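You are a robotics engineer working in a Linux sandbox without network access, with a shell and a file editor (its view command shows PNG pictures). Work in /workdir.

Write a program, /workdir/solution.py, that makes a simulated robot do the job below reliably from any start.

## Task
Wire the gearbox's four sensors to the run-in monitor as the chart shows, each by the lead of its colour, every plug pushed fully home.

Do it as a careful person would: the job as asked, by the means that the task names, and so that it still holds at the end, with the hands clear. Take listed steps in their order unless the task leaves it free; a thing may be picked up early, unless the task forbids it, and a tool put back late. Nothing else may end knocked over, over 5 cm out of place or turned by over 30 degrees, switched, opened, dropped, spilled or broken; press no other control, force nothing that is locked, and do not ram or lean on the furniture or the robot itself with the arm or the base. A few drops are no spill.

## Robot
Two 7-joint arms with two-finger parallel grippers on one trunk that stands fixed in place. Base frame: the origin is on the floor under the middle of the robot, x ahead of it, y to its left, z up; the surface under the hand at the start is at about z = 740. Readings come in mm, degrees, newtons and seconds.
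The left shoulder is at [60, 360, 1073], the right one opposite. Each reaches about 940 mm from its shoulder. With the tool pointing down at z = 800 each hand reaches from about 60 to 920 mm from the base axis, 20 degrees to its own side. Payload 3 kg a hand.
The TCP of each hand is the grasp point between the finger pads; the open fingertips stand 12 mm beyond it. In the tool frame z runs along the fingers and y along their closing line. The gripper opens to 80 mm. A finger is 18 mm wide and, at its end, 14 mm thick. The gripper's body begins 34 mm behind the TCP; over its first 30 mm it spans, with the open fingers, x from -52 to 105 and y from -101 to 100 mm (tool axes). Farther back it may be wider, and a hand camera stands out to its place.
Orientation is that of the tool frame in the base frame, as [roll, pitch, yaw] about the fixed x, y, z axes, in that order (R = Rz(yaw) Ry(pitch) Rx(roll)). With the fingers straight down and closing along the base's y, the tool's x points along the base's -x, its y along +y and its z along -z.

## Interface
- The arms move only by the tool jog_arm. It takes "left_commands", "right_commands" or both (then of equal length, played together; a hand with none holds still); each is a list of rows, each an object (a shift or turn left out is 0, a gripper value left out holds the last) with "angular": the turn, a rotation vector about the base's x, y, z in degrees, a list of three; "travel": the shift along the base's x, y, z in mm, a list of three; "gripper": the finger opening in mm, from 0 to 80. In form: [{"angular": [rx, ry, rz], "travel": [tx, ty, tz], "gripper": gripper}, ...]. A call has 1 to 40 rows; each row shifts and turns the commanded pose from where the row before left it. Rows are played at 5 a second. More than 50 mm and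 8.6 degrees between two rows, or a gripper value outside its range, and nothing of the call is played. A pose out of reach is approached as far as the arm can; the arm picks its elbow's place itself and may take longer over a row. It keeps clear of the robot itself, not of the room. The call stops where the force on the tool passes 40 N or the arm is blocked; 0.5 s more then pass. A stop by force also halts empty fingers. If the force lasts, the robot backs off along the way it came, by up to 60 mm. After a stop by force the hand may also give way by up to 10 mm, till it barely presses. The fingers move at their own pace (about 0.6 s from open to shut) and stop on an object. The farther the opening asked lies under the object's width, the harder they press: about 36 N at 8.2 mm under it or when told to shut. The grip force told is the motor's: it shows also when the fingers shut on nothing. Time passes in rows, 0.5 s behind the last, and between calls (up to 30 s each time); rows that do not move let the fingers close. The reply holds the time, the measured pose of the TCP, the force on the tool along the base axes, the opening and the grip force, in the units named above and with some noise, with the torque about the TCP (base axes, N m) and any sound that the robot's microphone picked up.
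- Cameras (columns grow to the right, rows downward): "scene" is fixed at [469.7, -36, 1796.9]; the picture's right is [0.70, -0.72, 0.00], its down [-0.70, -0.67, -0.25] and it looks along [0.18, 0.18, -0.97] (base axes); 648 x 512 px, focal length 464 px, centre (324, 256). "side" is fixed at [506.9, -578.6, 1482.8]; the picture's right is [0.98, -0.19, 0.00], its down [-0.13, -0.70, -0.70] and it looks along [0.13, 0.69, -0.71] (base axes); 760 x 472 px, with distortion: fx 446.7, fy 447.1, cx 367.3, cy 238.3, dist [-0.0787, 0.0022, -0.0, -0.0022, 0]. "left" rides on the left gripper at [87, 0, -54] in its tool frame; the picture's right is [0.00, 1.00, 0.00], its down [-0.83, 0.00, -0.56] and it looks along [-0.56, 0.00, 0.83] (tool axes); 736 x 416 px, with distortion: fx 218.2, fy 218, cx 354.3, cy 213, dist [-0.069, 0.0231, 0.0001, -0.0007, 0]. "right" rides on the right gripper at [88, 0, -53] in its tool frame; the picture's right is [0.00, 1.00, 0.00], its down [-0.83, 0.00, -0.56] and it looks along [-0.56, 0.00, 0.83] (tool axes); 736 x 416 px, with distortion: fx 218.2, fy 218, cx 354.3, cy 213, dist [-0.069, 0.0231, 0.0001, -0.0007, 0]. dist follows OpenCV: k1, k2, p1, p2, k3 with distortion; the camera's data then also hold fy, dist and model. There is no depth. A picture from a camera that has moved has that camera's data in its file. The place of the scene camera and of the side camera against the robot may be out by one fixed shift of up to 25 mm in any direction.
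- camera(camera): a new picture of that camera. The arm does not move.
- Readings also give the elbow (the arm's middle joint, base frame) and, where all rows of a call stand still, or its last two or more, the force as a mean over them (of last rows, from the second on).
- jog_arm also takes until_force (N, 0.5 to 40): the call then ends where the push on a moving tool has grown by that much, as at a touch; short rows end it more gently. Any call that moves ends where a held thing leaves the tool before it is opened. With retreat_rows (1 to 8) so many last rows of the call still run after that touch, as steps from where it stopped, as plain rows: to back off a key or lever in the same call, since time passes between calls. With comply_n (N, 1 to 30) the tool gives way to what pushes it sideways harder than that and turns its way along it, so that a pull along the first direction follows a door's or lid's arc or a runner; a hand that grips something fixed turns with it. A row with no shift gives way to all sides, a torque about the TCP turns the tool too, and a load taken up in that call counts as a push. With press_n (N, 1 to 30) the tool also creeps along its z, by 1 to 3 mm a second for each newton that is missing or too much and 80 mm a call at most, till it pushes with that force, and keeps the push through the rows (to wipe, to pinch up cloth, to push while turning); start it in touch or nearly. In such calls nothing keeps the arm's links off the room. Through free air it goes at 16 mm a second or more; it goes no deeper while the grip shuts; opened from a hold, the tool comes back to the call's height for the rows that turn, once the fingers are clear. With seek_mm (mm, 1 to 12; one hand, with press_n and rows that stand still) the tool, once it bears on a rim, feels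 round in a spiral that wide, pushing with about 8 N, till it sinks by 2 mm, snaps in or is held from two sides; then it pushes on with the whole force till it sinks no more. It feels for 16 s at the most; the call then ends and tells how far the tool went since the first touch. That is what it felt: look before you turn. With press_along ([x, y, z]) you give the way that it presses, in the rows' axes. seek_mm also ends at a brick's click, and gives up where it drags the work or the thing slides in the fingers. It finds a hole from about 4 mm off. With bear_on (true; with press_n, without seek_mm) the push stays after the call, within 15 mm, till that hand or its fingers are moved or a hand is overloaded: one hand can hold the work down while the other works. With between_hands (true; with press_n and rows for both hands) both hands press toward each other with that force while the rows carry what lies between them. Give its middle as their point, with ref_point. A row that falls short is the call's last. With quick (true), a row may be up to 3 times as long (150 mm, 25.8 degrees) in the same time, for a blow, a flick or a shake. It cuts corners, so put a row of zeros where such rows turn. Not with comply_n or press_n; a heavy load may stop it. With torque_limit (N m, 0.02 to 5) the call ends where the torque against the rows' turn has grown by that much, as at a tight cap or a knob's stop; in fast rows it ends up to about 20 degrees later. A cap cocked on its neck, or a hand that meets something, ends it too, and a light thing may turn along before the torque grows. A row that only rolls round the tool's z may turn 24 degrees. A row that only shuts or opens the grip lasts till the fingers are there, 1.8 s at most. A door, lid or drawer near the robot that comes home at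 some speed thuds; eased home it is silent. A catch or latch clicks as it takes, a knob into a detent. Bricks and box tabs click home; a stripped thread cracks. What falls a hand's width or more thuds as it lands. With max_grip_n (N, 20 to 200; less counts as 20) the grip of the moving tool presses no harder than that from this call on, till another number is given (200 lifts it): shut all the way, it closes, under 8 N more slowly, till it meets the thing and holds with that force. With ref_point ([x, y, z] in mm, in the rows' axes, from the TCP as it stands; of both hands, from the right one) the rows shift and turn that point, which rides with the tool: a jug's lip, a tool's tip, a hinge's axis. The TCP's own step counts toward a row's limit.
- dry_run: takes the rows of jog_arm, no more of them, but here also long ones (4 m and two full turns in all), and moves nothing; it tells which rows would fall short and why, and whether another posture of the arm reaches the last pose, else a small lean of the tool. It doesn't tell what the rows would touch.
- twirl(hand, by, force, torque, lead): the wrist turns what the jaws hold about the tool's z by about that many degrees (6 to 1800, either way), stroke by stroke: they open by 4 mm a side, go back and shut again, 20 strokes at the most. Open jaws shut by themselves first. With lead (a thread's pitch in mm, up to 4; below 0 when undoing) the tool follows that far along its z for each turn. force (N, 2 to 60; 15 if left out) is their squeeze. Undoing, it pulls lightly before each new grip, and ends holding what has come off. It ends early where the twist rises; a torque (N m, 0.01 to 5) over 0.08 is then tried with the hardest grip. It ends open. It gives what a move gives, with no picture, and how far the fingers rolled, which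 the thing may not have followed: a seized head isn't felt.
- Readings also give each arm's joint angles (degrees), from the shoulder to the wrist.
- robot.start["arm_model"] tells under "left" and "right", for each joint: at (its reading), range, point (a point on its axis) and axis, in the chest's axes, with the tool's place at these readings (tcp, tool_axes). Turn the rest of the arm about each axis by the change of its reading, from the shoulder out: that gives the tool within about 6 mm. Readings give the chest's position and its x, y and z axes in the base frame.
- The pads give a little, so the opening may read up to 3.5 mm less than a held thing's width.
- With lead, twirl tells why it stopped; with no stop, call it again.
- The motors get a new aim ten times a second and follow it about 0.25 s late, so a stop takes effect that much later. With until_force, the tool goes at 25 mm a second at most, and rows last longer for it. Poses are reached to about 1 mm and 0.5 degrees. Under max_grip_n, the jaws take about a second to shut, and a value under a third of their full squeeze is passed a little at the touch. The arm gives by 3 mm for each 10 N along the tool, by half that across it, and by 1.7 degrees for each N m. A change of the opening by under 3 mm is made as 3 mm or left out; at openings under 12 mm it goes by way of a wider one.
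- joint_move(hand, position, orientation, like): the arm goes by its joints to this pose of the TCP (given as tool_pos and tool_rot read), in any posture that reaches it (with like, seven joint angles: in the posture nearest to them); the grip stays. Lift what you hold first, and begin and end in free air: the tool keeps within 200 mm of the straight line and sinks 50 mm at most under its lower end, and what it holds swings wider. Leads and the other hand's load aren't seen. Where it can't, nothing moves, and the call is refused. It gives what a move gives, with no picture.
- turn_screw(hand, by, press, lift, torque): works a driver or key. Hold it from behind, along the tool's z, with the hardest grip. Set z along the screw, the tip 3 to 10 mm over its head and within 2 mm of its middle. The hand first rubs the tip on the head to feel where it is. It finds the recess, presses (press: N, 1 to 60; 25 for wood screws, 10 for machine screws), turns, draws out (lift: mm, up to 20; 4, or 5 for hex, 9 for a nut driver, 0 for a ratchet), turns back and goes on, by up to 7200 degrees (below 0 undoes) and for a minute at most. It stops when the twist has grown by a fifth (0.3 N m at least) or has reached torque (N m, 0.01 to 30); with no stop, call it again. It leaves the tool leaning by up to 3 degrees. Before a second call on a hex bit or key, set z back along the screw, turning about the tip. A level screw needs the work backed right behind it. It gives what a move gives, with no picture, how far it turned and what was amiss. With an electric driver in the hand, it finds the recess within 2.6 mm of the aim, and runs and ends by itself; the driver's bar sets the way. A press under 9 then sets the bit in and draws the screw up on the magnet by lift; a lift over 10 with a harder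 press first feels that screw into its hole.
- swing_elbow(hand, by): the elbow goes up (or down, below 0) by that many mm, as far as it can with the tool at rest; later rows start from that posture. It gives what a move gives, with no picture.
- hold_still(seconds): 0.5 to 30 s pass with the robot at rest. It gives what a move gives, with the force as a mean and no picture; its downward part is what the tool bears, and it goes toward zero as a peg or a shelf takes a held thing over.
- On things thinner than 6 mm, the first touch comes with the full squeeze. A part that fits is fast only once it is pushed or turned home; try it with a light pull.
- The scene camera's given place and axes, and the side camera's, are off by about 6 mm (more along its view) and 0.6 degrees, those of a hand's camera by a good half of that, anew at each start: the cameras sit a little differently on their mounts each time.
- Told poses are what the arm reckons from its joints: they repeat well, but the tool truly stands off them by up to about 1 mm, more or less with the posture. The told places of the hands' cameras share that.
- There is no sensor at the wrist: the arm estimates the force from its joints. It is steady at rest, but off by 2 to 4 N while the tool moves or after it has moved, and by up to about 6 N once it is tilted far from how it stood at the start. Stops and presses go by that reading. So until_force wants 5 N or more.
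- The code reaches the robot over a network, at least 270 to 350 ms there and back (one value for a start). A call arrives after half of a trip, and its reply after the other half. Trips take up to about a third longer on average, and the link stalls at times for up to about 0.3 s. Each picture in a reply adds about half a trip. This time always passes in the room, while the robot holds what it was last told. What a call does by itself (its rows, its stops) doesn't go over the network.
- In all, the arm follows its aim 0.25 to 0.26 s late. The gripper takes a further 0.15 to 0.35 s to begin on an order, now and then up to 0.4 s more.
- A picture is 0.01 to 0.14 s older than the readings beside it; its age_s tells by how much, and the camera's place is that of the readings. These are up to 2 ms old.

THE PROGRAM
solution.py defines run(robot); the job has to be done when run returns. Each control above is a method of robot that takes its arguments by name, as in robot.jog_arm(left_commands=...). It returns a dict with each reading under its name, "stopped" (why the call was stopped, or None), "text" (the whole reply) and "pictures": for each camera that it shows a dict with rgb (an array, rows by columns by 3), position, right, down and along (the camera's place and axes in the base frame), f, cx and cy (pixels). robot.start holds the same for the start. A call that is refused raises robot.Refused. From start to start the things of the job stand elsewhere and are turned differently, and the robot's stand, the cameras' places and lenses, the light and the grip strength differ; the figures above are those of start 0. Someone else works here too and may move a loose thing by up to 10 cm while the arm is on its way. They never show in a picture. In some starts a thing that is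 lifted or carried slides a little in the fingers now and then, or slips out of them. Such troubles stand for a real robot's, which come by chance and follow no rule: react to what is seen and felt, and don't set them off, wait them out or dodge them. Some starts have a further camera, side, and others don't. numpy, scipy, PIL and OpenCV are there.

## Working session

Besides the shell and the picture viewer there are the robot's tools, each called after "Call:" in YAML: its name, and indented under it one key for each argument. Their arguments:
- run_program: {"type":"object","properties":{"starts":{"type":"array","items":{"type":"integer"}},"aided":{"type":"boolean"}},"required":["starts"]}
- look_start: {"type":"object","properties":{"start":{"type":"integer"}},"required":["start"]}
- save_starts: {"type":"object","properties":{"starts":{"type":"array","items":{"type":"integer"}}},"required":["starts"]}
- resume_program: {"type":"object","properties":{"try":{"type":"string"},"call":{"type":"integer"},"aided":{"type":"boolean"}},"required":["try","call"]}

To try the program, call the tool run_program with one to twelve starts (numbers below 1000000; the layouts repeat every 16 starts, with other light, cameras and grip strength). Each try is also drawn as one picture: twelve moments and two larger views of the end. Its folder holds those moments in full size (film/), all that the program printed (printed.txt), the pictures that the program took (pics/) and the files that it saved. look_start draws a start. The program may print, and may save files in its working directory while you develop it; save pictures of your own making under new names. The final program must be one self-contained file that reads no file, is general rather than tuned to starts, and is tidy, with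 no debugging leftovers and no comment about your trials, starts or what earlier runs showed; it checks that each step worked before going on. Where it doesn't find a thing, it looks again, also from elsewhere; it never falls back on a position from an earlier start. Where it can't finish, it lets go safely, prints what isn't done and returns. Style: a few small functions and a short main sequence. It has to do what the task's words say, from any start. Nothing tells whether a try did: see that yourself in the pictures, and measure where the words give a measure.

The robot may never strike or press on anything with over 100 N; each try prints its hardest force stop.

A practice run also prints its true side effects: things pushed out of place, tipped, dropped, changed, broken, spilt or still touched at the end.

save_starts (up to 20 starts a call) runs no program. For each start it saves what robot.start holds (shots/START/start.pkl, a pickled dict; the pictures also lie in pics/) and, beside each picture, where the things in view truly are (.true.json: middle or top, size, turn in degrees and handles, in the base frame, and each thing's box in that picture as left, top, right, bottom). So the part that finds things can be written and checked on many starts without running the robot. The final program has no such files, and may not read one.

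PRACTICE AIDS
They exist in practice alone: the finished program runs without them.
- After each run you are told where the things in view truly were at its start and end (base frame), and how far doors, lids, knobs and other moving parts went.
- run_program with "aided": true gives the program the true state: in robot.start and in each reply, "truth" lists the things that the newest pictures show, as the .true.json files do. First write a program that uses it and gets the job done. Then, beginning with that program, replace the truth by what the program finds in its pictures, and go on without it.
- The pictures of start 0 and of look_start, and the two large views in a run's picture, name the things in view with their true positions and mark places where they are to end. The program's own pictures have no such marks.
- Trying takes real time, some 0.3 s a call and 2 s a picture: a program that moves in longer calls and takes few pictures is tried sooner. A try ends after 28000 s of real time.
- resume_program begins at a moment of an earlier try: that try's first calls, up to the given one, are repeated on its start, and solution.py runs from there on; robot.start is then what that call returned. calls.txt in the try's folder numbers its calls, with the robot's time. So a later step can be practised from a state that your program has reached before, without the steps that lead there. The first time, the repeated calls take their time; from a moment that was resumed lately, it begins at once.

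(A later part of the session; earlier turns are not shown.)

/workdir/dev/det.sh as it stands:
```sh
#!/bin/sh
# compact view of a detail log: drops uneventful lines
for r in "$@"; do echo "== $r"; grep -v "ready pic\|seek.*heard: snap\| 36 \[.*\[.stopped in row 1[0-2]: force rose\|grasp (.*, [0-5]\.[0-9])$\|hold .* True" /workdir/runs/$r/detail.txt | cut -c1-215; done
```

Call:
run_program:
  starts: [112,113,114,115,116,117,118,119,121,124,125,140]

```text
start 112: the program ran to its end; ended at 936 s after 399 calls; force stops 1, the hardest at 42 N; side effects: none; picture: runs/045_start112/film.png
truly, at the start (base frame, mm): red lead middle [574.0, 77.0, 743.0]; red plug middle [614.0, 358.0, 747.0], turned -8.0 degrees; red plug middle [535.0, -205.0, 747.0], turned -8.0 degrees; blue lead middle [611.0, 174.0, 743.0]; blue plug middle [647.0, 457.0, 747.0], turned -7.0 degrees; blue plug middle [576.0, -108.0, 747.0], turned -7.0 degrees; yellow lead middle [493.0, 22.0, 743.0]; yellow plug middle [535.0, 304.0, 747.0], turned -8.0 degrees; yellow plug middle [451.0, -259.0, 747.0], turned -8.0 degrees; green lead middle [463.0, 125.0, 743.0]; green plug middle [496.0, 408.0, 747.0], turned -6.0 degrees; green plug middle [430.0, -158.0, 747.0], turned -6.0 degrees
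truly, at the end (base frame, mm): red lead middle [576.0, 177.0, 758.0]; red plug middle [670.0, 390.0, 786.0], turned -90.0 degrees; red plug middle [670.0, -36.0, 786.0], turned 91.0 degrees; blue lead middle [535.0, 197.0, 758.0]; blue plug middle [670.0, 330.0, 786.0], turned -90.0 degrees; blue plug middle [670.0, 68.0, 786.0], turned 90.0 degrees; yellow lead middle [551.0, 92.0, 763.0]; yellow plug middle [670.0, 270.0, 786.0], turned -90.0 degrees; yellow plug middle [670.0, -88.0, 786.0], turned 90.0 degrees; green lead middle [530.0, 115.0, 758.0]; green plug middle [670.0, 210.0, 786.0], turned -90.0 degrees; green plug middle [670.0, 16.0, 786.0], turned 90.0 degrees
All eight plugs are home.
bg:move gg bm rm rg gm ym yg m yg bg P P P P P P P P

start 113: the program ran to its end; ended at 985 s after 403 calls; force stops 1, the hardest at 42 N; side effects: none; picture: runs/045_start113/film.png
truly, at the start (base frame, mm): red lead middle [645.0, 79.0, 743.0]; red plug middle [588.0, 357.0, 747.0], turned 19.0 degrees; red plug middle [671.0, -205.0, 747.0], turned 5.0 degrees; blue lead middle [608.0, 146.0, 743.0]; blue plug middle [641.0, 429.0, 747.0], turned -1.0 degrees; blue plug middle [574.0, -136.0, 747.0], turned -6.0 degrees; yellow lead middle [502.0, 7.0, 743.0]; yellow plug middle [526.0, 291.0, 747.0], turned -4.0 degrees; yellow plug middle [477.0, -277.0, 747.0], turned -5.0 degrees; green lead middle [489.0, 99.0, 743.0]; green plug middle [508.0, 384.0, 747.0], turned -3.0 degrees; green plug middle [469.0, -184.0, 747.0], turned -4.0 degrees
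truly, at the end (base frame, mm): red lead middle [574.0, 126.0, 760.0]; red plug middle [670.0, 340.0, 786.0], turned -88.0 degrees; red plug middle [670.0, -86.0, 786.0], turned 92.0 degrees; blue lead middle [583.0, 122.0, 771.0]; blue plug middle [670.0, 280.0, 786.0], turned 90.0 degrees; blue plug middle [670.0, 18.0, 786.0], turned 90.0 degrees; yellow lead middle [553.0, 45.0, 757.0]; yellow plug middle [670.0, 220.0, 786.0], turned -90.0 degrees; yellow plug middle [670.0, -138.0, 786.0], turned 91.0 degrees; green lead middle [533.0, 76.0, 758.0]; green plug middle [670.0, 160.0, 786.0], turned -89.0 degrees; green plug middle [670.0, -34.0, 786.0], turned 90.0 degrees
All eight plugs are home.
bg:move bm rm m gg rm ym gm yg bg rg P P P P P P P P

start 114: the program ran to its end; ended at 1204 s after 477 calls; force stops 2, the hardest at 43 N; side effects: none; picture: runs/045_start114/film.png
truly, at the start (base frame, mm): red lead middle [558.0, -93.0, 743.0]; red plug middle [555.0, 189.0, 747.0], turned -1.0 degrees; red plug middle [560.0, -376.0, 747.0], turned 1.0 degrees; blue lead middle [619.0, -8.0, 743.0]; blue plug middle [603.0, 276.0, 747.0], turned 4.0 degrees; blue plug middle [634.0, -292.0, 747.0], turned 4.0 degrees; yellow lead middle [567.0, 86.0, 743.0]; yellow plug middle [597.0, 366.0, 747.0], turned -5.0 degrees; yellow plug middle [529.0, -191.0, 747.0], turned 0.0 degrees; green lead middle [453.0, -119.0, 743.0]; green plug middle [445.0, 166.0, 747.0], turned 2.0 degrees; green plug middle [462.0, -403.0, 747.0], turned 2.0 degrees
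truly, at the end (base frame, mm): red lead middle [572.0, 24.0, 761.0]; red plug middle [670.0, 240.0, 786.0], turned -89.0 degrees; red plug middle [670.0, -186.0, 786.0], turned 90.0 degrees; blue lead middle [557.0, 22.0, 758.0]; blue plug middle [670.0, 180.0, 786.0], turned -90.0 degrees; blue plug middle [670.0, -82.0, 786.0], turned -90.0 degrees; yellow lead middle [568.0, -33.0, 759.0]; yellow plug middle [670.0, 120.0, 786.0], turned -89.0 degrees; yellow plug middle [670.0, -238.0, 786.0], turned -91.0 degrees; green lead middle [530.0, -27.0, 758.0]; green plug middle [670.0, 60.0, 785.0], turned -85.0 degrees; green plug middle [670.0, -134.0, 786.0], turned 90.0 degrees
All eight plugs are home.
rg:move bm nosnap T bm T bm m gg yg bg bm ym rm rg gm P P P P P P P P

start 115: the program ran to its end; ended at 917 s after 374 calls; force stops 2, the hardest at 42 N; side effects: none; picture: runs/045_start115/film.png
truly, at the start (base frame, mm): red lead middle [662.0, -1.0, 743.0]; red plug middle [657.0, 284.0, 747.0], turned 2.0 degrees; red plug middle [668.0, -285.0, 747.0], turned 1.0 degrees; blue lead middle [564.0, 0.0, 743.0]; blue plug middle [608.0, 281.0, 747.0], turned -8.0 degrees; blue plug middle [521.0, -281.0, 747.0], turned -8.0 degrees; yellow lead middle [514.0, 6.0, 743.0]; yellow plug middle [622.0, 261.0, 748.0], turned -43.0 degrees; yellow plug middle [455.0, -272.0, 747.0], turned -11.0 degrees; green lead middle [558.0, 181.0, 743.0]; green plug middle [581.0, 465.0, 747.0], turned -4.0 degrees; green plug middle [535.0, -103.0, 747.0], turned -4.0 degrees
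truly, at the end (base frame, mm): red lead middle [625.0, 125.0, 764.0]; red plug middle [720.0, 340.0, 786.0], turned -89.0 degrees; red plug middle [720.0, -86.0, 786.0], turned 91.0 degrees; blue lead middle [598.0, 115.0, 757.0]; blue plug middle [720.0, 280.0, 786.0], turned -90.0 degrees; blue plug middle [720.0, 18.0, 786.0], turned 92.0 degrees; yellow lead middle [601.0, 39.0, 759.0]; yellow plug middle [720.0, 220.0, 786.0], turned -90.0 degrees; yellow plug middle [720.0, -138.0, 786.0], turned 90.0 degrees; green lead middle [608.0, 120.0, 761.0]; green plug middle [720.0, 160.0, 786.0], turned -89.0 degrees; green plug middle [720.0, -34.0, 786.0], turned 90.0 degrees
All eight plugs are home.
rg:move bm gm rm ym yg bg rg gg P P P P P P P P

start 116: the program ran to its end; ended at 1065 s after 433 calls; force stops 0; side effects: none; picture: runs/045_start116/film.png
truly, at the start (base frame, mm): red lead middle [480.0, -106.0, 743.0]; red plug middle [450.0, 177.0, 747.0], turned 6.0 degrees; red plug middle [509.0, -389.0, 747.0], turned 6.0 degrees; blue lead middle [561.0, -22.0, 743.0]; blue plug middle [521.0, 246.0, 747.0], turned -6.0 degrees; blue plug middle [544.0, -285.0, 747.0], turned -24.0 degrees; yellow lead middle [547.0, 101.0, 743.0]; yellow plug middle [581.0, 383.0, 747.0], turned -7.0 degrees; yellow plug middle [508.0, -181.0, 747.0], turned -7.0 degrees; green lead middle [428.0, -7.0, 743.0]; green plug middle [425.0, 278.0, 747.0], turned 1.0 degrees; green plug middle [431.0, -291.0, 747.0], turned 1.0 degrees
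truly, at the end (base frame, mm): red lead middle [521.0, 26.0, 768.0]; red plug middle [620.0, 240.0, 786.0], turned -90.0 degrees; red plug middle [620.0, -186.0, 786.0], turned 90.0 degrees; blue lead middle [486.0, 44.0, 757.0]; blue plug middle [620.0, 180.0, 786.0], turned -89.0 degrees; blue plug middle [620.0, -82.0, 786.0], turned -90.0 degrees; yellow lead middle [508.0, -43.0, 758.0]; yellow plug middle [620.0, 120.0, 786.0], turned -88.0 degrees; yellow plug middle [620.0, -238.0, 786.0], turned -92.0 degrees; green lead middle [482.0, -19.0, 760.0]; green plug middle [620.0, 60.0, 786.0], turned -90.0 degrees; green plug middle [620.0, -134.0, 786.0], turned 90.0 degrees
All eight plugs are home.
rg:move yg bg gg bm m bm ym gm rm rg P P P P P P P P gg:press

start 117: the program ran to its end; ended at 1154 s after 454 calls; force stops 1, the hardest at 47 N; side effects: none; picture: runs/045_start117/film.png
truly, at the start (base frame, mm): red lead middle [680.0, 25.0, 743.0]; red plug middle [664.0, 309.0, 747.0], turned 3.0 degrees; red plug middle [694.0, -259.0, 747.0], turned 3.0 degrees; blue lead middle [633.0, 37.0, 743.0]; blue plug middle [629.0, 319.0, 747.0], turned -1.0 degrees; blue plug middle [632.0, -246.0, 747.0], turned 0.0 degrees; yellow lead middle [584.0, 35.0, 743.0]; yellow plug middle [577.0, 320.0, 747.0], turned 2.0 degrees; yellow plug middle [591.0, -250.0, 747.0], turned 2.0 degrees; green lead middle [647.0, 182.0, 744.0]; green plug middle [680.0, 460.0, 747.0], turned -9.0 degrees; green plug middle [602.0, -95.0, 747.0], turned -7.0 degrees
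truly, at the end (base frame, mm): red lead middle [635.0, 112.0, 762.0]; red plug middle [720.0, 340.0, 785.0], turned -90.0 degrees; red plug middle [720.0, -86.0, 786.0], turned 90.0 degrees; blue lead middle [601.0, 112.0, 759.0]; blue plug middle [720.0, 280.0, 786.0], turned -90.0 degrees; blue plug middle [720.0, 18.0, 786.0], turned 91.0 degrees; yellow lead middle [604.0, 49.0, 762.0]; yellow plug middle [720.0, 220.0, 786.0], turned -90.0 degrees; yellow plug middle [720.0, -138.0, 786.0], turned 91.0 degrees; green lead middle [594.0, 97.0, 758.0]; green plug middle [720.0, 160.0, 786.0], turned -90.0 degrees; green plug middle [720.0, -34.0, 786.0], turned -90.0 degrees
All eight plugs are home.
gg rg:move bg:move gm m rm yg rg gm ym bm bg m bg P P P P P P P P

start 118: the program ran to its end; ended at 1516 s after 584 calls; force stops 7, the hardest at 49 N; side effects: none; picture: runs/045_start118/film.png
truly, at the start (base frame, mm): red lead middle [719.0, -28.0, 743.0]; red plug middle [741.0, 255.0, 747.0], turned 2.0 degrees; red plug middle [693.0, -310.0, 747.0], turned 4.0 degrees; blue lead middle [688.0, 66.0, 743.0]; blue plug middle [716.0, 348.0, 747.0], turned -6.0 degrees; blue plug middle [673.0, -218.0, 747.0], turned -2.0 degrees; yellow lead middle [690.0, 69.0, 744.0]; yellow plug middle [654.0, 347.0, 747.0], turned 4.0 degrees; yellow plug middle [735.0, -210.0, 747.0], turned 9.0 degrees; green lead middle [711.0, 195.0, 743.0]; green plug middle [658.0, 469.0, 747.0], turned 11.0 degrees; green plug middle [762.0, -77.0, 747.0], turned -11.0 degrees
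truly, at the end (base frame, mm): red lead middle [685.0, 117.0, 761.0]; red plug middle [770.0, 340.0, 785.0], turned 91.0 degrees; red plug middle [770.0, -86.0, 786.0], turned 85.0 degrees; blue lead middle [667.0, 98.0, 758.0]; blue plug middle [770.0, 280.0, 785.0], turned -84.0 degrees; blue plug middle [770.0, 18.0, 786.0], turned 89.0 degrees; yellow lead middle [657.0, 55.0, 759.0]; yellow plug middle [770.0, 220.0, 785.0], turned -85.0 degrees; yellow plug middle [770.0, -138.0, 786.0], turned 90.0 degrees; green lead middle [636.0, 83.0, 754.0]; green plug middle [770.0, 160.0, 785.0], turned -89.0 degrees; green plug middle [770.0, -34.0, 786.0], turned -92.0 degrees
All eight plugs are home.
gm:drag rg:move gm ym gg nosnap gg bm m rm:drag bg:move rm nosnap rm nosnap rm bm bg yg rg P P P P P P P P

start 119: the program ran to its end; ended at 1118 s after 450 calls; force stops 4, the hardest at 42 N; side effects: none; picture: runs/045_start119/film.png
truly, at the start (base frame, mm): red lead middle [774.0, 85.0, 743.0]; red plug middle [752.0, 369.0, 747.0], turned 5.0 degrees; red plug middle [795.0, -199.0, 747.0], turned 5.0 degrees; blue lead middle [683.0, 98.0, 743.0]; blue plug middle [725.0, 376.0, 747.0], turned -10.0 degrees; blue plug middle [663.0, -185.0, 747.0], turned -5.0 degrees; yellow lead middle [694.0, 253.0, 743.0]; yellow plug middle [632.0, 530.0, 747.0], turned 13.0 degrees; yellow plug middle [757.0, -25.0, 747.0], turned 13.0 degrees; green lead middle [552.0, 232.0, 743.0]; green plug middle [495.0, 511.0, 747.0], turned 12.0 degrees; green plug middle [610.0, -46.0, 747.0], turned 12.0 degrees
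truly, at the end (base frame, mm): red lead middle [698.0, 224.0, 767.0]; red plug middle [770.0, 440.0, 786.0], turned 90.0 degrees; red plug middle [770.0, 14.0, 786.0], turned -90.0 degrees; blue lead middle [660.0, 213.0, 756.0]; blue plug middle [770.0, 380.0, 786.0], turned -89.0 degrees; blue plug middle [770.0, 118.0, 786.0], turned 89.0 degrees; yellow lead middle [653.0, 151.0, 760.0]; yellow plug middle [770.0, 320.0, 786.0], turned -90.0 degrees; yellow plug middle [770.0, -38.0, 786.0], turned -92.0 degrees; green lead middle [633.0, 192.0, 756.0]; green plug middle [770.0, 260.0, 786.0], turned -90.0 degrees; green plug middle [770.0, 66.0, 786.0], turned 91.0 degrees
All eight plugs are home.
bg:move ym:move rg:move gm rm m yg bm bg rm rg ym gg P P P P P P P P

start 121: the program ran to its end; ended at 1146 s after 446 calls; force stops 0; side effects: none; picture: runs/045_start121/film.png
truly, at the start (base frame, mm): red lead middle [657.0, 106.0, 743.0]; red plug middle [642.0, 390.0, 747.0], turned 4.0 degrees; red plug middle [672.0, -179.0, 747.0], turned 4.0 degrees; blue lead middle [607.0, 39.0, 743.0]; blue plug middle [599.0, 323.0, 747.0], turned 2.0 degrees; blue plug middle [615.0, -246.0, 747.0], turned 2.0 degrees; yellow lead middle [456.0, -27.0, 743.0]; yellow plug middle [508.0, 253.0, 747.0], turned -10.0 degrees; yellow plug middle [404.0, -307.0, 747.0], turned -10.0 degrees; green lead middle [533.0, 207.0, 743.0]; green plug middle [562.0, 490.0, 747.0], turned -5.0 degrees; green plug middle [505.0, -76.0, 747.0], turned -5.0 degrees
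truly, at the end (base frame, mm): red lead middle [580.0, 125.0, 756.0]; red plug middle [670.0, 340.0, 786.0], turned -88.0 degrees; red plug middle [670.0, -86.0, 786.0], turned 90.0 degrees; blue lead middle [553.0, 106.0, 759.0]; blue plug middle [670.0, 280.0, 786.0], turned -90.0 degrees; blue plug middle [670.0, 18.0, 786.0], turned 92.0 degrees; yellow lead middle [550.0, 50.0, 760.0]; yellow plug middle [670.0, 220.0, 786.0], turned -87.0 degrees; yellow plug middle [670.0, -138.0, 786.0], turned 90.0 degrees; green lead middle [543.0, 101.0, 758.0]; green plug middle [670.0, 160.0, 786.0], turned -88.0 degrees; green plug middle [670.0, -34.0, 786.0], turned 92.0 degrees
All eight plugs are home.
rm:drag gm:move rm m gg gm bm rm ym yg rg m bg rg P P P P P P P P

start 124: the program ran to its end; ended at 1062 s after 433 calls; force stops 0; side effects: none; picture: runs/045_start124/film.png
truly, at the start (base frame, mm): red lead middle [561.0, 48.0, 743.0]; red plug middle [578.0, 332.0, 747.0], turned -3.0 degrees; red plug middle [542.0, -236.0, 747.0], turned -3.0 degrees; blue lead middle [548.0, 215.0, 743.0]; blue plug middle [581.0, 498.0, 747.0], turned -6.0 degrees; blue plug middle [517.0, -68.0, 747.0], turned -6.0 degrees; yellow lead middle [498.0, 119.0, 743.0]; yellow plug middle [509.0, 403.0, 747.0], turned -2.0 degrees; yellow plug middle [488.0, -166.0, 747.0], turned -2.0 degrees; green lead middle [385.0, 162.0, 743.0]; green plug middle [363.0, 446.0, 747.0], turned 5.0 degrees; green plug middle [406.0, -121.0, 747.0], turned 5.0 degrees
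truly, at the end (base frame, mm): red lead middle [525.0, 177.0, 762.0]; red plug middle [620.0, 390.0, 786.0], turned -89.0 degrees; red plug middle [620.0, -36.0, 786.0], turned 90.0 degrees; blue lead middle [495.0, 175.0, 758.0]; blue plug middle [620.0, 330.0, 786.0], turned -88.0 degrees; blue plug middle [620.0, 68.0, 786.0], turned 92.0 degrees; yellow lead middle [506.0, 109.0, 757.0]; yellow plug middle [620.0, 270.0, 786.0], turned -88.0 degrees; yellow plug middle [620.0, -88.0, 785.0], turned 94.0 degrees; green lead middle [489.0, 118.0, 758.0]; green plug middle [620.0, 210.0, 786.0], turned -88.0 degrees; green plug middle [620.0, 16.0, 786.0], turned 92.0 degrees
All eight plugs are home.
rg:move yg bg gm gg bm m rm rg bm ym P P P P P P P P ym:press

start 125: the program ran to its end; ended at 1274 s after 510 calls; force stops 0; side effects: none; picture: runs/045_start125/film.png
truly, at the start (base frame, mm): red lead middle [576.0, -119.0, 743.0]; red plug middle [550.0, 164.0, 747.0], turned 6.0 degrees; red plug middle [602.0, -403.0, 747.0], turned 6.0 degrees; blue lead middle [677.0, 98.0, 743.0]; blue plug middle [693.0, 383.0, 747.0], turned -6.0 degrees; blue plug middle [664.0, -186.0, 747.0], turned -2.0 degrees; yellow lead middle [634.0, -113.0, 743.0]; yellow plug middle [658.0, 161.0, 747.0], turned -21.0 degrees; yellow plug middle [649.0, -394.0, 747.0], turned 3.0 degrees; green lead middle [605.0, -28.0, 743.0]; green plug middle [605.0, 253.0, 747.0], turned -8.0 degrees; green plug middle [615.0, -311.0, 747.0], turned 1.0 degrees
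truly, at the end (base frame, mm): red lead middle [571.0, 29.0, 766.0]; red plug middle [670.0, 240.0, 786.0], turned -90.0 degrees; red plug middle [670.0, -186.0, 786.0], turned 90.0 degrees; blue lead middle [543.0, 78.0, 759.0]; blue plug middle [670.0, 180.0, 786.0], turned 90.0 degrees; blue plug middle [670.0, -82.0, 786.0], turned 92.0 degrees; yellow lead middle [555.0, -68.0, 760.0]; yellow plug middle [670.0, 120.0, 786.0], turned -90.0 degrees; yellow plug middle [670.0, -238.0, 786.0], turned 92.0 degrees; green lead middle [552.0, -20.0, 761.0]; green plug middle [670.0, 60.0, 786.0], turned -89.0 degrees; green plug middle [670.0, -134.0, 786.0], turned -88.0 degrees
All eight plugs are home.
bm:drag bm:move yg:move ym rg:move T rg:move yg gg rm rg bg bm gm m gm P P P P P P P P

start 140: the program ran to its end; ended at 906 s after 374 calls; force stops 0; side effects: none; picture: runs/045_start140/film.png
truly, at the start (base frame, mm): red lead middle [561.0, 48.0, 743.0]; red plug middle [578.0, 332.0, 747.0], turned -3.0 degrees; red plug middle [542.0, -236.0, 747.0], turned -3.0 degrees; blue lead middle [548.0, 215.0, 743.0]; blue plug middle [581.0, 498.0, 747.0], turned -6.0 degrees; blue plug middle [517.0, -68.0, 747.0], turned -6.0 degrees; yellow lead middle [498.0, 119.0, 743.0]; yellow plug middle [509.0, 403.0, 747.0], turned -2.0 degrees; yellow plug middle [488.0, -166.0, 747.0], turned -2.0 degrees; green lead middle [385.0, 162.0, 743.0]; green plug middle [363.0, 446.0, 747.0], turned 5.0 degrees; green plug middle [406.0, -121.0, 747.0], turned 5.0 degrees
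truly, at the end (base frame, mm): red lead middle [526.0, 177.0, 760.0]; red plug middle [620.0, 390.0, 786.0], turned -90.0 degrees; red plug middle [620.0, -36.0, 786.0], turned 90.0 degrees; blue lead middle [504.0, 214.0, 758.0]; blue plug middle [620.0, 330.0, 786.0], turned -90.0 degrees; blue plug middle [620.0, 68.0, 786.0], turned 90.0 degrees; yellow lead middle [514.0, 113.0, 757.0]; yellow plug middle [620.0, 270.0, 786.0], turned -90.0 degrees; yellow plug middle [620.0, -88.0, 786.0], turned 90.0 degrees; green lead middle [479.0, 114.0, 758.0]; green plug middle [620.0, 210.0, 786.0], turned -89.0 degrees; green plug middle [620.0, 16.0, 786.0], turned 90.0 degrees
All eight plugs are home.
rg:move bg bm rm yg rg gm gg ym P P P P P P P P
```

```bash
cd /workdir && cp dev/core.py dev/final_v2.py && sh dev/det.sh 045_start118 045_start114 | grep -v "^t=\|grasp\|inspect" | cut -c1-190 | head -110
```

```text
== 045_start118
   chart [('red', 0), ('red', 2), ('yellow', 2), ('yellow', 3), ('green', 3), ('green', 1), ('blue', 1), ('blue', 0)] [-29.7  22.1  35.  100.2 -11.8  74.1   9.1]
  -> drag gm
   cord left [711.1 172.1 755.8 -25.5  20. ] 307 36
   offset pic17 [-0.4 -0.9 -0. ]
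   dragged [array([495.4, 172.2, 769.6, -12.8,  20. ])]
  -> move rg
   laid [-110,111] [757.3  89.7  20.2]
  -> plug gm
  -> plug ym
  -> plug gg
     jog l 376.1 seek [760.2 159.2 792.3   0.1  10.6] [ 2.2 -1.9 -1.5] 12.7 ['went [11.2, -0.1, -0.4]', 'stopped in row 5: sank']
     jog l 381.2 36 [764.1 158.9 789.4   0.2   9.7] [-6.1 -0.1  2.2] 12.7 ['stopped in row 4: force rose']
     jog l 403.3 seek [764.3 159.7 787.1  -0.7  17.3] [-5.2  0.5  1.4] 12.7 ['went [3.5, 1.0, -5.9]', 'stopped in row 5: sank']
     jog l 405.9 36 [764.4 159.6 787.3  -0.7  16.2] [-4.9  0.2  1.2] 12.7 ['stopped in row 8: force passed its limit at 42 N (the readings are from after the stop)']
   NOT IN
     jog l 428.1 10 [624.4 377.7 764.7  90.   19.8] [-0.2  0.1 -0.4] 12.7 ['stopped in row 8: force rose']
   laid [-160,129] [764.8  90.   19.8]
  -> plug gg
  -> plug bm
   hold [ 3.   0.  -9.3] False 12.7
   laid [-160,137] [759.1 -88.6   0. ]
  -> drag rm
   cord right [701.1 -89.9 756.4 -30.3  30. ] 176 37
   offset pic38 [0. 0. 0.]
   dragged [array([494.5, -75.4, 770.1, -15. ,  30. ])]
  -> move bg
   hold [ 3.   0.  -7.6] False 13.0
     jog l 684.6 10 [524.6 285.6 767.3  90.2  20. ] [ 1.3 -0.5 -0.1] 13.0 ['stopped in row 6: force rose']
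   laid [-261,36] [767.4  90.2  20. ]
  -> plug rm
     jog r 761.0 seek [762.9 -86.5 787.7  -0.3  30.6] [ 0.3 -1.9 -0.3] 13.0 ['went [2.7, 0.4, -6.6]', 'stopped in row 5: sank']
     jog r 763.8 36 [762.8 -86.4 787.7  -0.4  30.4] [-4.1 -3.   1.9] 13.0 ['stopped in row 9: force rose']
     jog r 765.5 36 [763.1 -86.4 787.4  -0.4  30.6] [-3.6 -2.2  1.1] 13.0 ['stopped in row 5: force passed its limit at 40 N (the readings are from after the stop)']
     jog r 788.2 seek [762.8 -86.7 787.6   0.2  30.4] [-1.2 -1.6 -1.4] 13.0 ['went [2.5, -0.1, -7.5]', 'stopped in row 5: sank']
     jog r 790.8 36 [763.1 -86.5 787.5  -0.   30.7] [-5.6 -1.5  0.4] 13.0 ['stopped in row 9: force passed its limit at 40 N (the readings are from after the stop)']
     jog r 792.5 36 [763.3 -86.5 787.3  -0.1  30.8] [-6.  -4.8  1.3] 13.0 ['stopped in row 4: force passed its limit at 40 N (the readings are from after the stop)']
   NOT IN
   laid [-210,30] [757.5 -90.1  29.7]
  -> plug rm
     jog r 894.5 seek [756.6 -87.8 792.4   1.4  29.2] [-10.1   3.5  -4.2] 12.4 ['went [2.7, -1.5, -1.9]']
     jog r 897.6 36 [761.6 -87.6 792.1   1.2  29.5] [-4.5 -2.8  1.7] 12.7 ['stopped in row 12: force passed its limit at 44 N (the readings are from after the stop)']
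     jog r 899.5 36 [762.1 -87.3 791.5   0.7  30. ] [-5.8 -3.8  2.6] 12.7 ['stopped in row 5: force passed its limit at 49 N (the readings are from after the stop)']
     jog r 914.2 seek [762.7 -87.3 792.9   0.8  30.2] [-1.6 -0.9 -0.8] 12.7 ['went [2.1, -1.3, -1.5]', 'stopped in row 5: sank']
     jog r 916.9 36 [763.3 -86.8 792.    0.8  30.6] [-9.1 -1.4 -0.6] 12.7 ['stopped in row 9: force rose']
     jog r 918.6 36 [763.9 -86.7 791.9   0.2  31.1] [-6.6 -4.4  2.6] 12.7 ['stopped in row 4: force passed its limit at 42 N (the readings are from after the stop)']
   NOT IN
     jog r 935.8 10 [576.4 -89.  763.  -90.1  30. ] [-0.4  1.2  4. ] 12.7 ['stopped in row 9: force rose']
   laid [-210,28] [762.5 -90.1  30. ]
  -> plug rm
  -> plug bm
  -> plug bg
  -> plug yg
  -> plug rg
     jog r 1413.8 36 [760.8  17.7 794.2  -0.2  29.1] [-2.7 -3.2  1.2] 13.0 ['stopped in row 9: force rose']
     jog r 1434.5 36 [760.6 -34.7 795.4  -0.   29.2] [-2.2 -1.5 -0.5] 12.7 ['stopped in row 9: force rose']
     jog r 1455.5 36 [760.5 -86.3 795.6  -0.   29.2] [-1.9 -2.6  0.4] 13.0 ['stopped in row 9: force rose']
     jog r 1477.0 36 [ 761.4 -138.7  794.7   -0.1   29.2] [-2.3 -1.   0.7] 12.7 ['stopped in row 9: force rose']
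== 045_start114
   chart [('red', 0), ('red', 2), ('yellow', 2), ('yellow', 3), ('green', 3), ('green', 1), ('blue', 1), ('blue', 0)] [-32.    5.4  44.6 120.9  -1.5  67.   13.5]
  -> move rg
   hold [ 3.   0.  -9.3] False 12.6
   laid [-150,117] [758.2  90.    0. ]
  -> plug bm
     jog r 193.5 seek [655.3 -78.8 802.9  -1.1  24.8] [1.3 0.4 2.9] 0.0 ['went [13.6, 2.9, 8.4]', 'stopped in row 5: the held thing left the tool']
   NOT IN
   TROUBLE the blue plug for socket 1 of the monitor has slipped from the fingers
  -> plug bm
     jog r 276.1 None [ 647.4 -111.9  766.3   11.4   30.4] [ 1.2 -1.2  5.4] 0.0 ['stopped in row 2: force passed its limit at 40 N (the readings are from after the stop)']
   TROUBLE the right fingers have no proper hold
  -> plug bm
   hold [40.   0.  -7.3] False 2.9
   laid [-190,101] [755.9 -90.1  20.3]
  -> plug gg
  -> plug yg
  -> plug bg
  -> plug bm
  -> plug ym
  -> plug rm
  -> plug rg
  -> plug gm
     jog l 1021.0 36 [659.1 179.4 794.   -0.1  28.9] [-3.   2.4  2.3] 13.0 ['stopped in row 10: force passed its limit at 43 N (the readings are from after the stop)']
```

Call:
run_program:
  starts: [120,122,123,126,127,130,132,133,134,135,137,141]

```text
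start 120: the program ran to its end; ended at 1093 s after 425 calls; force stops 0; side effects: none; picture: runs/046_start120/film.png
truly, at the start (base frame, mm): red lead middle [548.0, -101.0, 743.0]; red plug middle [503.0, 178.0, 747.0], turned 7.0 degrees; red plug middle [603.0, -379.0, 747.0], turned 10.0 degrees; blue lead middle [524.0, 45.0, 743.0]; blue plug middle [536.0, 326.0, 747.0], turned -3.0 degrees; blue plug middle [512.0, -232.0, 747.0], turned 13.0 degrees; yellow lead middle [345.0, -82.0, 743.0]; yellow plug middle [310.0, 190.0, 747.0], turned -5.0 degrees; yellow plug middle [402.0, -355.0, 747.0], turned 8.0 degrees; green lead middle [331.0, -14.0, 743.0]; green plug middle [352.0, 270.0, 747.0], turned -4.0 degrees; green plug middle [304.0, -297.0, 747.0], turned -5.0 degrees
truly, at the end (base frame, mm): red lead middle [471.0, 27.0, 758.0]; red plug middle [570.0, 240.0, 786.0], turned -90.0 degrees; red plug middle [570.0, -186.0, 786.0], turned -91.0 degrees; blue lead middle [469.0, 53.0, 756.0]; blue plug middle [570.0, 180.0, 786.0], turned -90.0 degrees; blue plug middle [570.0, -82.0, 786.0], turned 90.0 degrees; yellow lead middle [452.0, -54.0, 760.0]; yellow plug middle [570.0, 120.0, 786.0], turned -90.0 degrees; yellow plug middle [570.0, -238.0, 786.0], turned 88.0 degrees; green lead middle [431.0, -23.0, 758.0]; green plug middle [570.0, 60.0, 786.0], turned -90.0 degrees; green plug middle [570.0, -134.0, 786.0], turned 90.0 degrees
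All eight plugs are home.
bm rg:move rm m gg rg yg bg m rm gm bg ym P P P P P P P P

start 122: the program ran to its end; ended at 983 s after 401 calls; force stops 1, the hardest at 41 N; side effects: none; picture: runs/046_start122/film.png
truly, at the start (base frame, mm): red lead middle [654.0, 83.0, 743.0]; red plug middle [612.0, 364.0, 747.0], turned 9.0 degrees; red plug middle [696.0, -199.0, 747.0], turned 9.0 degrees; blue lead middle [593.0, 207.0, 743.0]; blue plug middle [581.0, 492.0, 747.0], turned 3.0 degrees; blue plug middle [604.0, -77.0, 747.0], turned 3.0 degrees; yellow lead middle [507.0, 17.0, 743.0]; yellow plug middle [520.0, 301.0, 747.0], turned -2.0 degrees; yellow plug middle [495.0, -268.0, 747.0], turned -2.0 degrees; green lead middle [470.0, 115.0, 743.0]; green plug middle [415.0, 394.0, 747.0], turned 12.0 degrees; green plug middle [527.0, -163.0, 747.0], turned 9.0 degrees
truly, at the end (base frame, mm): red lead middle [577.0, 179.0, 760.0]; red plug middle [670.0, 390.0, 786.0], turned -93.0 degrees; red plug middle [670.0, -36.0, 786.0], turned 90.0 degrees; blue lead middle [536.0, 204.0, 756.0]; blue plug middle [670.0, 330.0, 786.0], turned -90.0 degrees; blue plug middle [670.0, 68.0, 786.0], turned 92.0 degrees; yellow lead middle [554.0, 97.0, 758.0]; yellow plug middle [670.0, 270.0, 786.0], turned -89.0 degrees; yellow plug middle [670.0, -88.0, 785.0], turned 93.0 degrees; green lead middle [539.0, 128.0, 759.0]; green plug middle [670.0, 210.0, 786.0], turned -89.0 degrees; green plug middle [670.0, 16.0, 786.0], turned 88.0 degrees
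All eight plugs are home.
bm rm m gg rm ym yg rg m bg rg gm P P P P P P P P

start 123: the program ran to its end; ended at 965 s after 399 calls; force stops 0; side effects: none; picture: runs/046_start123/film.png
truly, at the start (base frame, mm): red lead middle [581.0, 63.0, 743.0]; red plug middle [584.0, 348.0, 747.0], turned 0.0 degrees; red plug middle [578.0, -221.0, 747.0], turned 0.0 degrees; blue lead middle [480.0, 27.0, 743.0]; blue plug middle [539.0, 303.0, 747.0], turned -7.0 degrees; blue plug middle [439.0, -254.0, 747.0], turned -11.0 degrees; yellow lead middle [495.0, 95.0, 743.0]; yellow plug middle [483.0, 377.0, 747.0], turned 3.0 degrees; yellow plug middle [506.0, -187.0, 747.0], turned 2.0 degrees; green lead middle [361.0, 40.0, 743.0]; green plug middle [366.0, 324.0, 747.0], turned -1.0 degrees; green plug middle [356.0, -245.0, 747.0], turned -1.0 degrees
truly, at the end (base frame, mm): red lead middle [524.0, 126.0, 764.0]; red plug middle [620.0, 340.0, 786.0], turned -90.0 degrees; red plug middle [620.0, -86.0, 786.0], turned 91.0 degrees; blue lead middle [498.0, 124.0, 759.0]; blue plug middle [620.0, 280.0, 786.0], turned -90.0 degrees; blue plug middle [620.0, 18.0, 786.0], turned 90.0 degrees; yellow lead middle [503.0, 55.0, 758.0]; yellow plug middle [620.0, 220.0, 786.0], turned -87.0 degrees; yellow plug middle [620.0, -138.0, 786.0], turned 91.0 degrees; green lead middle [480.0, 73.0, 759.0]; green plug middle [620.0, 160.0, 786.0], turned -90.0 degrees; green plug middle [620.0, -34.0, 786.0], turned 90.0 degrees
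All eight plugs are home.
rg:move rm gg bm bg yg rg ym gm P P P P T T P P P P

start 126: the program ran to its end; ended at 938 s after 378 calls; force stops 2, the hardest at 42 N; side effects: none; picture: runs/046_start126/film.png
truly, at the start (base frame, mm): red lead middle [701.0, -26.0, 743.0]; red plug middle [738.0, 257.0, 747.0], turned -7.0 degrees; red plug middle [665.0, -308.0, 747.0], turned -7.0 degrees; blue lead middle [609.0, -48.0, 743.0]; blue plug middle [551.0, 220.0, 747.0], turned 38.0 degrees; blue plug middle [575.0, -327.0, 747.0], turned -9.0 degrees; yellow lead middle [664.0, 99.0, 743.0]; yellow plug middle [690.0, 383.0, 747.0], turned -2.0 degrees; yellow plug middle [635.0, -185.0, 747.0], turned -5.0 degrees; green lead middle [597.0, 126.0, 743.0]; green plug middle [624.0, 409.0, 747.0], turned -5.0 degrees; green plug middle [571.0, -158.0, 747.0], turned -5.0 degrees
truly, at the end (base frame, mm): red lead middle [691.0, 60.0, 757.0]; red plug middle [770.0, 290.0, 786.0], turned -89.0 degrees; red plug middle [770.0, -136.0, 786.0], turned 90.0 degrees; blue lead middle [642.0, 68.0, 758.0]; blue plug middle [770.0, 230.0, 786.0], turned -90.0 degrees; blue plug middle [770.0, -32.0, 786.0], turned 91.0 degrees; yellow lead middle [683.0, 30.0, 759.0]; yellow plug middle [770.0, 170.0, 786.0], turned -89.0 degrees; yellow plug middle [770.0, -188.0, 786.0], turned -92.0 degrees; green lead middle [634.0, 35.0, 759.0]; green plug middle [770.0, 110.0, 786.0], turned -89.0 degrees; green plug middle [770.0, -84.0, 786.0], turned 90.0 degrees
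All eight plugs are home.
rg:move bm bg yg gg gm ym rm rg P P P P P P P P

start 127: the program ran to its end; ended at 970 s after 401 calls; force stops 0; side effects: none; picture: runs/046_start127/film.png
truly, at the start (base frame, mm): red lead middle [582.0, 16.0, 743.0]; red plug middle [583.0, 299.0, 747.0], turned 12.0 degrees; red plug middle [574.0, -268.0, 747.0], turned 0.0 degrees; blue lead middle [504.0, -31.0, 743.0]; blue plug middle [578.0, 222.0, 747.0], turned -32.0 degrees; blue plug middle [502.0, -307.0, 747.0], turned 1.0 degrees; yellow lead middle [498.0, 89.0, 743.0]; yellow plug middle [518.0, 368.0, 747.0], turned -7.0 degrees; yellow plug middle [471.0, -187.0, 747.0], turned 6.0 degrees; green lead middle [417.0, 67.0, 743.0]; green plug middle [412.0, 352.0, 747.0], turned 1.0 degrees; green plug middle [422.0, -218.0, 747.0], turned 1.0 degrees
truly, at the end (base frame, mm): red lead middle [527.0, 75.0, 759.0]; red plug middle [620.0, 290.0, 786.0], turned -90.0 degrees; red plug middle [620.0, -136.0, 786.0], turned 90.0 degrees; blue lead middle [545.0, 67.0, 760.0]; blue plug middle [620.0, 230.0, 786.0], turned 90.0 degrees; blue plug middle [620.0, -32.0, 786.0], turned 90.0 degrees; yellow lead middle [518.0, 16.0, 760.0]; yellow plug middle [620.0, 170.0, 786.0], turned -90.0 degrees; yellow plug middle [620.0, -188.0, 786.0], turned 90.0 degrees; green lead middle [479.0, 13.0, 759.0]; green plug middle [620.0, 110.0, 786.0], turned -90.0 degrees; green plug middle [620.0, -84.0, 786.0], turned 90.0 degrees
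All eight plugs are home.
rm:move bm bg rg m rm rg gm yg ym gg P P P P P P P P

start 130: the program ran to its end; ended at 938 s after 382 calls; force stops 0; side effects: none; picture: runs/046_start130/film.png
truly, at the start (base frame, mm): red lead middle [558.0, -93.0, 743.0]; red plug middle [555.0, 189.0, 747.0], turned -1.0 degrees; red plug middle [560.0, -376.0, 747.0], turned 1.0 degrees; blue lead middle [619.0, -8.0, 743.0]; blue plug middle [603.0, 276.0, 747.0], turned 4.0 degrees; blue plug middle [634.0, -293.0, 747.0], turned 4.0 degrees; yellow lead middle [567.0, 86.0, 743.0]; yellow plug middle [597.0, 366.0, 747.0], turned -5.0 degrees; yellow plug middle [528.0, -191.0, 747.0], turned 0.0 degrees; green lead middle [453.0, -119.0, 743.0]; green plug middle [445.0, 166.0, 747.0], turned 2.0 degrees; green plug middle [462.0, -403.0, 747.0], turned 2.0 degrees
truly, at the end (base frame, mm): red lead middle [573.0, 25.0, 758.0]; red plug middle [670.0, 240.0, 785.0], turned -85.0 degrees; red plug middle [670.0, -186.0, 786.0], turned 90.0 degrees; blue lead middle [557.0, 16.0, 761.0]; blue plug middle [670.0, 180.0, 786.0], turned -90.0 degrees; blue plug middle [670.0, -82.0, 786.0], turned 90.0 degrees; yellow lead middle [568.0, -31.0, 760.0]; yellow plug middle [670.0, 120.0, 786.0], turned -90.0 degrees; yellow plug middle [670.0, -238.0, 786.0], turned -91.0 degrees; green lead middle [529.0, -28.0, 759.0]; green plug middle [670.0, 60.0, 786.0], turned -88.0 degrees; green plug middle [670.0, -134.0, 786.0], turned 90.0 degrees
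All eight plugs are home.
rg:move bm gg yg bg ym rm rg gm P P P P P P P P

start 132: the program ran to its end; ended at 1064 s after 425 calls; force stops 0; side effects: none; picture: runs/046_start132/film.png
truly, at the start (base frame, mm): red lead middle [480.0, -106.0, 743.0]; red plug middle [450.0, 177.0, 747.0], turned 6.0 degrees; red plug middle [510.0, -389.0, 747.0], turned 6.0 degrees; blue lead middle [561.0, -22.0, 743.0]; blue plug middle [521.0, 246.0, 747.0], turned -6.0 degrees; blue plug middle [544.0, -284.0, 747.0], turned -24.0 degrees; yellow lead middle [547.0, 101.0, 743.0]; yellow plug middle [581.0, 383.0, 747.0], turned -7.0 degrees; yellow plug middle [509.0, -181.0, 747.0], turned -6.0 degrees; green lead middle [428.0, -7.0, 743.0]; green plug middle [425.0, 278.0, 747.0], turned 1.0 degrees; green plug middle [431.0, -291.0, 747.0], turned 1.0 degrees
truly, at the end (base frame, mm): red lead middle [521.0, 25.0, 767.0]; red plug middle [620.0, 240.0, 786.0], turned -90.0 degrees; red plug middle [620.0, -186.0, 786.0], turned 90.0 degrees; blue lead middle [499.0, 60.0, 757.0]; blue plug middle [620.0, 180.0, 786.0], turned -90.0 degrees; blue plug middle [620.0, -82.0, 786.0], turned 90.0 degrees; yellow lead middle [515.0, -29.0, 763.0]; yellow plug middle [620.0, 120.0, 786.0], turned -90.0 degrees; yellow plug middle [620.0, -238.0, 786.0], turned -90.0 degrees; green lead middle [482.0, -21.0, 758.0]; green plug middle [620.0, 60.0, 786.0], turned -90.0 degrees; green plug middle [620.0, -134.0, 786.0], turned 91.0 degrees
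All eight plugs are home.
rg:move yg bg bm m bm ym m gg rm rg gm ym P P P P P P P P

start 133: the program ran to its end; ended at 992 s after 402 calls; force stops 0; side effects: none; picture: runs/046_start133/film.png
truly, at the start (base frame, mm): red lead middle [680.0, 25.0, 743.0]; red plug middle [664.0, 309.0, 747.0], turned 3.0 degrees; red plug middle [694.0, -259.0, 747.0], turned 3.0 degrees; blue lead middle [633.0, 37.0, 743.0]; blue plug middle [629.0, 319.0, 747.0], turned -1.0 degrees; blue plug middle [632.0, -246.0, 747.0], turned 0.0 degrees; yellow lead middle [584.0, 35.0, 743.0]; yellow plug middle [577.0, 320.0, 747.0], turned 2.0 degrees; yellow plug middle [591.0, -250.0, 747.0], turned 2.0 degrees; green lead middle [647.0, 182.0, 744.0]; green plug middle [680.0, 460.0, 747.0], turned -9.0 degrees; green plug middle [602.0, -95.0, 747.0], turned -7.0 degrees
truly, at the end (base frame, mm): red lead middle [652.0, 123.0, 772.0]; red plug middle [720.0, 340.0, 786.0], turned -90.0 degrees; red plug middle [720.0, -86.0, 786.0], turned 90.0 degrees; blue lead middle [598.0, 111.0, 759.0]; blue plug middle [720.0, 280.0, 786.0], turned -90.0 degrees; blue plug middle [720.0, 18.0, 786.0], turned 91.0 degrees; yellow lead middle [603.0, 50.0, 758.0]; yellow plug middle [720.0, 220.0, 786.0], turned -90.0 degrees; yellow plug middle [720.0, -138.0, 786.0], turned 90.0 degrees; green lead middle [596.0, 107.0, 761.0]; green plug middle [720.0, 160.0, 786.0], turned -90.0 degrees; green plug middle [720.0, -34.0, 786.0], turned -90.0 degrees
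All eight plugs are home.
gg rg:move bg:move gm rm yg rg bm ym bg hook P P P P P P P P

start 134: the program ran to its end; ended at 1367 s after 554 calls; force stops 3, the hardest at 44 N; side effects: none; picture: runs/046_start134/film.png
truly, at the start (base frame, mm): red lead middle [719.0, -28.0, 743.0]; red plug middle [741.0, 255.0, 747.0], turned 2.0 degrees; red plug middle [693.0, -310.0, 747.0], turned 4.0 degrees; blue lead middle [688.0, 66.0, 743.0]; blue plug middle [716.0, 348.0, 747.0], turned -6.0 degrees; blue plug middle [673.0, -218.0, 747.0], turned -2.0 degrees; yellow lead middle [690.0, 69.0, 744.0]; yellow plug middle [654.0, 347.0, 747.0], turned 4.0 degrees; yellow plug middle [735.0, -210.0, 747.0], turned 9.0 degrees; green lead middle [711.0, 195.0, 743.0]; green plug middle [658.0, 469.0, 747.0], turned 11.0 degrees; green plug middle [762.0, -77.0, 747.0], turned -11.0 degrees
truly, at the end (base frame, mm): red lead middle [672.0, 126.0, 762.0]; red plug middle [770.0, 340.0, 785.0], turned -94.0 degrees; red plug middle [770.0, -86.0, 786.0], turned -90.0 degrees; blue lead middle [673.0, 118.0, 762.0]; blue plug middle [770.0, 280.0, 786.0], turned -91.0 degrees; blue plug middle [770.0, 18.0, 786.0], turned 92.0 degrees; yellow lead middle [664.0, 60.0, 761.0]; yellow plug middle [770.0, 220.0, 786.0], turned -88.0 degrees; yellow plug middle [770.0, -138.0, 786.0], turned 92.0 degrees; green lead middle [677.0, 123.0, 753.0]; green plug middle [770.0, 160.0, 786.0], turned -90.0 degrees; green plug middle [770.0, -34.0, 786.0], turned -93.0 degrees
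All eight plugs are home.
gm:drag rg:move gm ym gg yg bm m rm:drag rg nosnap rm bm bg rg nosnap rg P P P P P P P P gm:press

start 135: the program ran to its end; ended at 2199 s after 1107 calls; force stops 0; side effects: mw red lead a on the floor; mw red lead b on the floor; picture: runs/046_start135/film.png
truly, at the start (base frame, mm): red lead middle [774.0, 85.0, 743.0]; red plug middle [752.0, 369.0, 747.0], turned 5.0 degrees; red plug middle [795.0, -199.0, 747.0], turned 5.0 degrees; blue lead middle [683.0, 98.0, 743.0]; blue plug middle [725.0, 376.0, 747.0], turned -10.0 degrees; blue plug middle [663.0, -185.0, 747.0], turned -5.0 degrees; yellow lead middle [694.0, 253.0, 743.0]; yellow plug middle [632.0, 530.0, 747.0], turned 13.0 degrees; yellow plug middle [757.0, -25.0, 747.0], turned 13.0 degrees; green lead middle [552.0, 232.0, 743.0]; green plug middle [495.0, 511.0, 747.0], turned 12.0 degrees; green plug middle [610.0, -46.0, 747.0], turned 12.0 degrees
truly, at the end (base frame, mm): red lead middle [485.0, 107.0, 7.0]; red plug middle [354.0, 75.0, 9.0], turned 126.0 degrees; red plug middle [390.0, 81.0, 7.0], turned 161.0 degrees; blue lead middle [679.0, 191.0, 761.0]; blue plug middle [769.0, 380.0, 785.0], turned -90.0 degrees; blue plug middle [769.0, 117.0, 786.0], turned 94.0 degrees; yellow lead middle [653.0, 143.0, 758.0]; yellow plug middle [770.0, 320.0, 786.0], turned -86.0 degrees; yellow plug middle [770.0, -38.0, 786.0], turned 90.0 degrees; green lead middle [638.0, 119.0, 766.0]; green plug middle [770.0, 260.0, 786.0], turned -89.0 degrees; green plug middle [769.0, 65.0, 786.0], turned 88.0 degrees
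Not done, as these are not surely home: red plug for socket 1 of the gearbox; red plug for socket 3 of the monitor; yellow plug for socket 3 of the gearbox; yellow plug for socket 4 of the monitor; green plug for socket 4 of the gearbox; green plug for socket 2 of the monitor; blue plug for socket 2 of the gearbox; blue plug for socket 1 of the monitor.
bg:move rg:drag rg:drag T rg:drag T rg:drag T rg:drag T gm T gg T yg T ym m T rm T bm T bg T ym T rg:drag T rg:drag T rg:drag rg m T rm m hook T rm:drag T rm:drag T rm:drag T rm:drag T rm:drag T rm:drag T rm:drag T rm:drag T rg:drag T rm:drag T rg:drag T rm:drag T rg:drag T rm:drag T

start 137: the program ran to its end; ended at 1077 s after 444 calls; force stops 0; side effects: none; picture: runs/046_start137/film.png
truly, at the start (base frame, mm): red lead middle [657.0, 106.0, 743.0]; red plug middle [642.0, 390.0, 747.0], turned 4.0 degrees; red plug middle [672.0, -179.0, 747.0], turned 4.0 degrees; blue lead middle [607.0, 39.0, 743.0]; blue plug middle [599.0, 323.0, 747.0], turned 2.0 degrees; blue plug middle [615.0, -246.0, 747.0], turned 2.0 degrees; yellow lead middle [456.0, -27.0, 743.0]; yellow plug middle [508.0, 253.0, 747.0], turned -10.0 degrees; yellow plug middle [404.0, -307.0, 747.0], turned -10.0 degrees; green lead middle [533.0, 207.0, 743.0]; green plug middle [562.0, 490.0, 747.0], turned -5.0 degrees; green plug middle [505.0, -76.0, 747.0], turned -5.0 degrees
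truly, at the end (base frame, mm): red lead middle [576.0, 131.0, 761.0]; red plug middle [670.0, 340.0, 786.0], turned -90.0 degrees; red plug middle [670.0, -86.0, 786.0], turned -92.0 degrees; blue lead middle [550.0, 107.0, 760.0]; blue plug middle [670.0, 280.0, 786.0], turned -90.0 degrees; blue plug middle [670.0, 18.0, 786.0], turned 91.0 degrees; yellow lead middle [552.0, 50.0, 762.0]; yellow plug middle [670.0, 220.0, 786.0], turned -89.0 degrees; yellow plug middle [670.0, -138.0, 786.0], turned 90.0 degrees; green lead middle [537.0, 94.0, 758.0]; green plug middle [670.0, 160.0, 785.0], turned -86.0 degrees; green plug middle [670.0, -34.0, 786.0], turned 90.0 degrees
All eight plugs are home.
rm:drag gm:move bg:move rg:move rg rm bm gm ym gg yg bg P P P P P P P P

start 141: the program ran to its end; ended at 1245 s after 495 calls; force stops 0; side effects: none; picture: runs/046_start141/film.png
truly, at the start (base frame, mm): red lead middle [576.0, -119.0, 743.0]; red plug middle [550.0, 164.0, 747.0], turned 6.0 degrees; red plug middle [602.0, -403.0, 747.0], turned 6.0 degrees; blue lead middle [677.0, 98.0, 743.0]; blue plug middle [693.0, 383.0, 747.0], turned -6.0 degrees; blue plug middle [664.0, -186.0, 747.0], turned -2.0 degrees; yellow lead middle [634.0, -113.0, 743.0]; yellow plug middle [658.0, 161.0, 747.0], turned -21.0 degrees; yellow plug middle [649.0, -394.0, 747.0], turned 3.0 degrees; green lead middle [605.0, -28.0, 743.0]; green plug middle [605.0, 253.0, 747.0], turned -8.0 degrees; green plug middle [615.0, -311.0, 747.0], turned 1.0 degrees
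truly, at the end (base frame, mm): red lead middle [575.0, 27.0, 760.0]; red plug middle [670.0, 240.0, 786.0], turned -88.0 degrees; red plug middle [670.0, -186.0, 786.0], turned 90.0 degrees; blue lead middle [546.0, 89.0, 758.0]; blue plug middle [670.0, 180.0, 786.0], turned -90.0 degrees; blue plug middle [670.0, -82.0, 786.0], turned 90.0 degrees; yellow lead middle [562.0, -73.0, 757.0]; yellow plug middle [670.0, 120.0, 786.0], turned -90.0 degrees; yellow plug middle [670.0, -238.0, 786.0], turned 91.0 degrees; green lead middle [566.0, -13.0, 759.0]; green plug middle [670.0, 60.0, 786.0], turned -88.0 degrees; green plug middle [670.0, -134.0, 786.0], turned -91.0 degrees
All eight plugs are home.
bm:drag yg:move bm ym T gg rm gm ym m ym rg T yg rg bg P P P P P P P P
```

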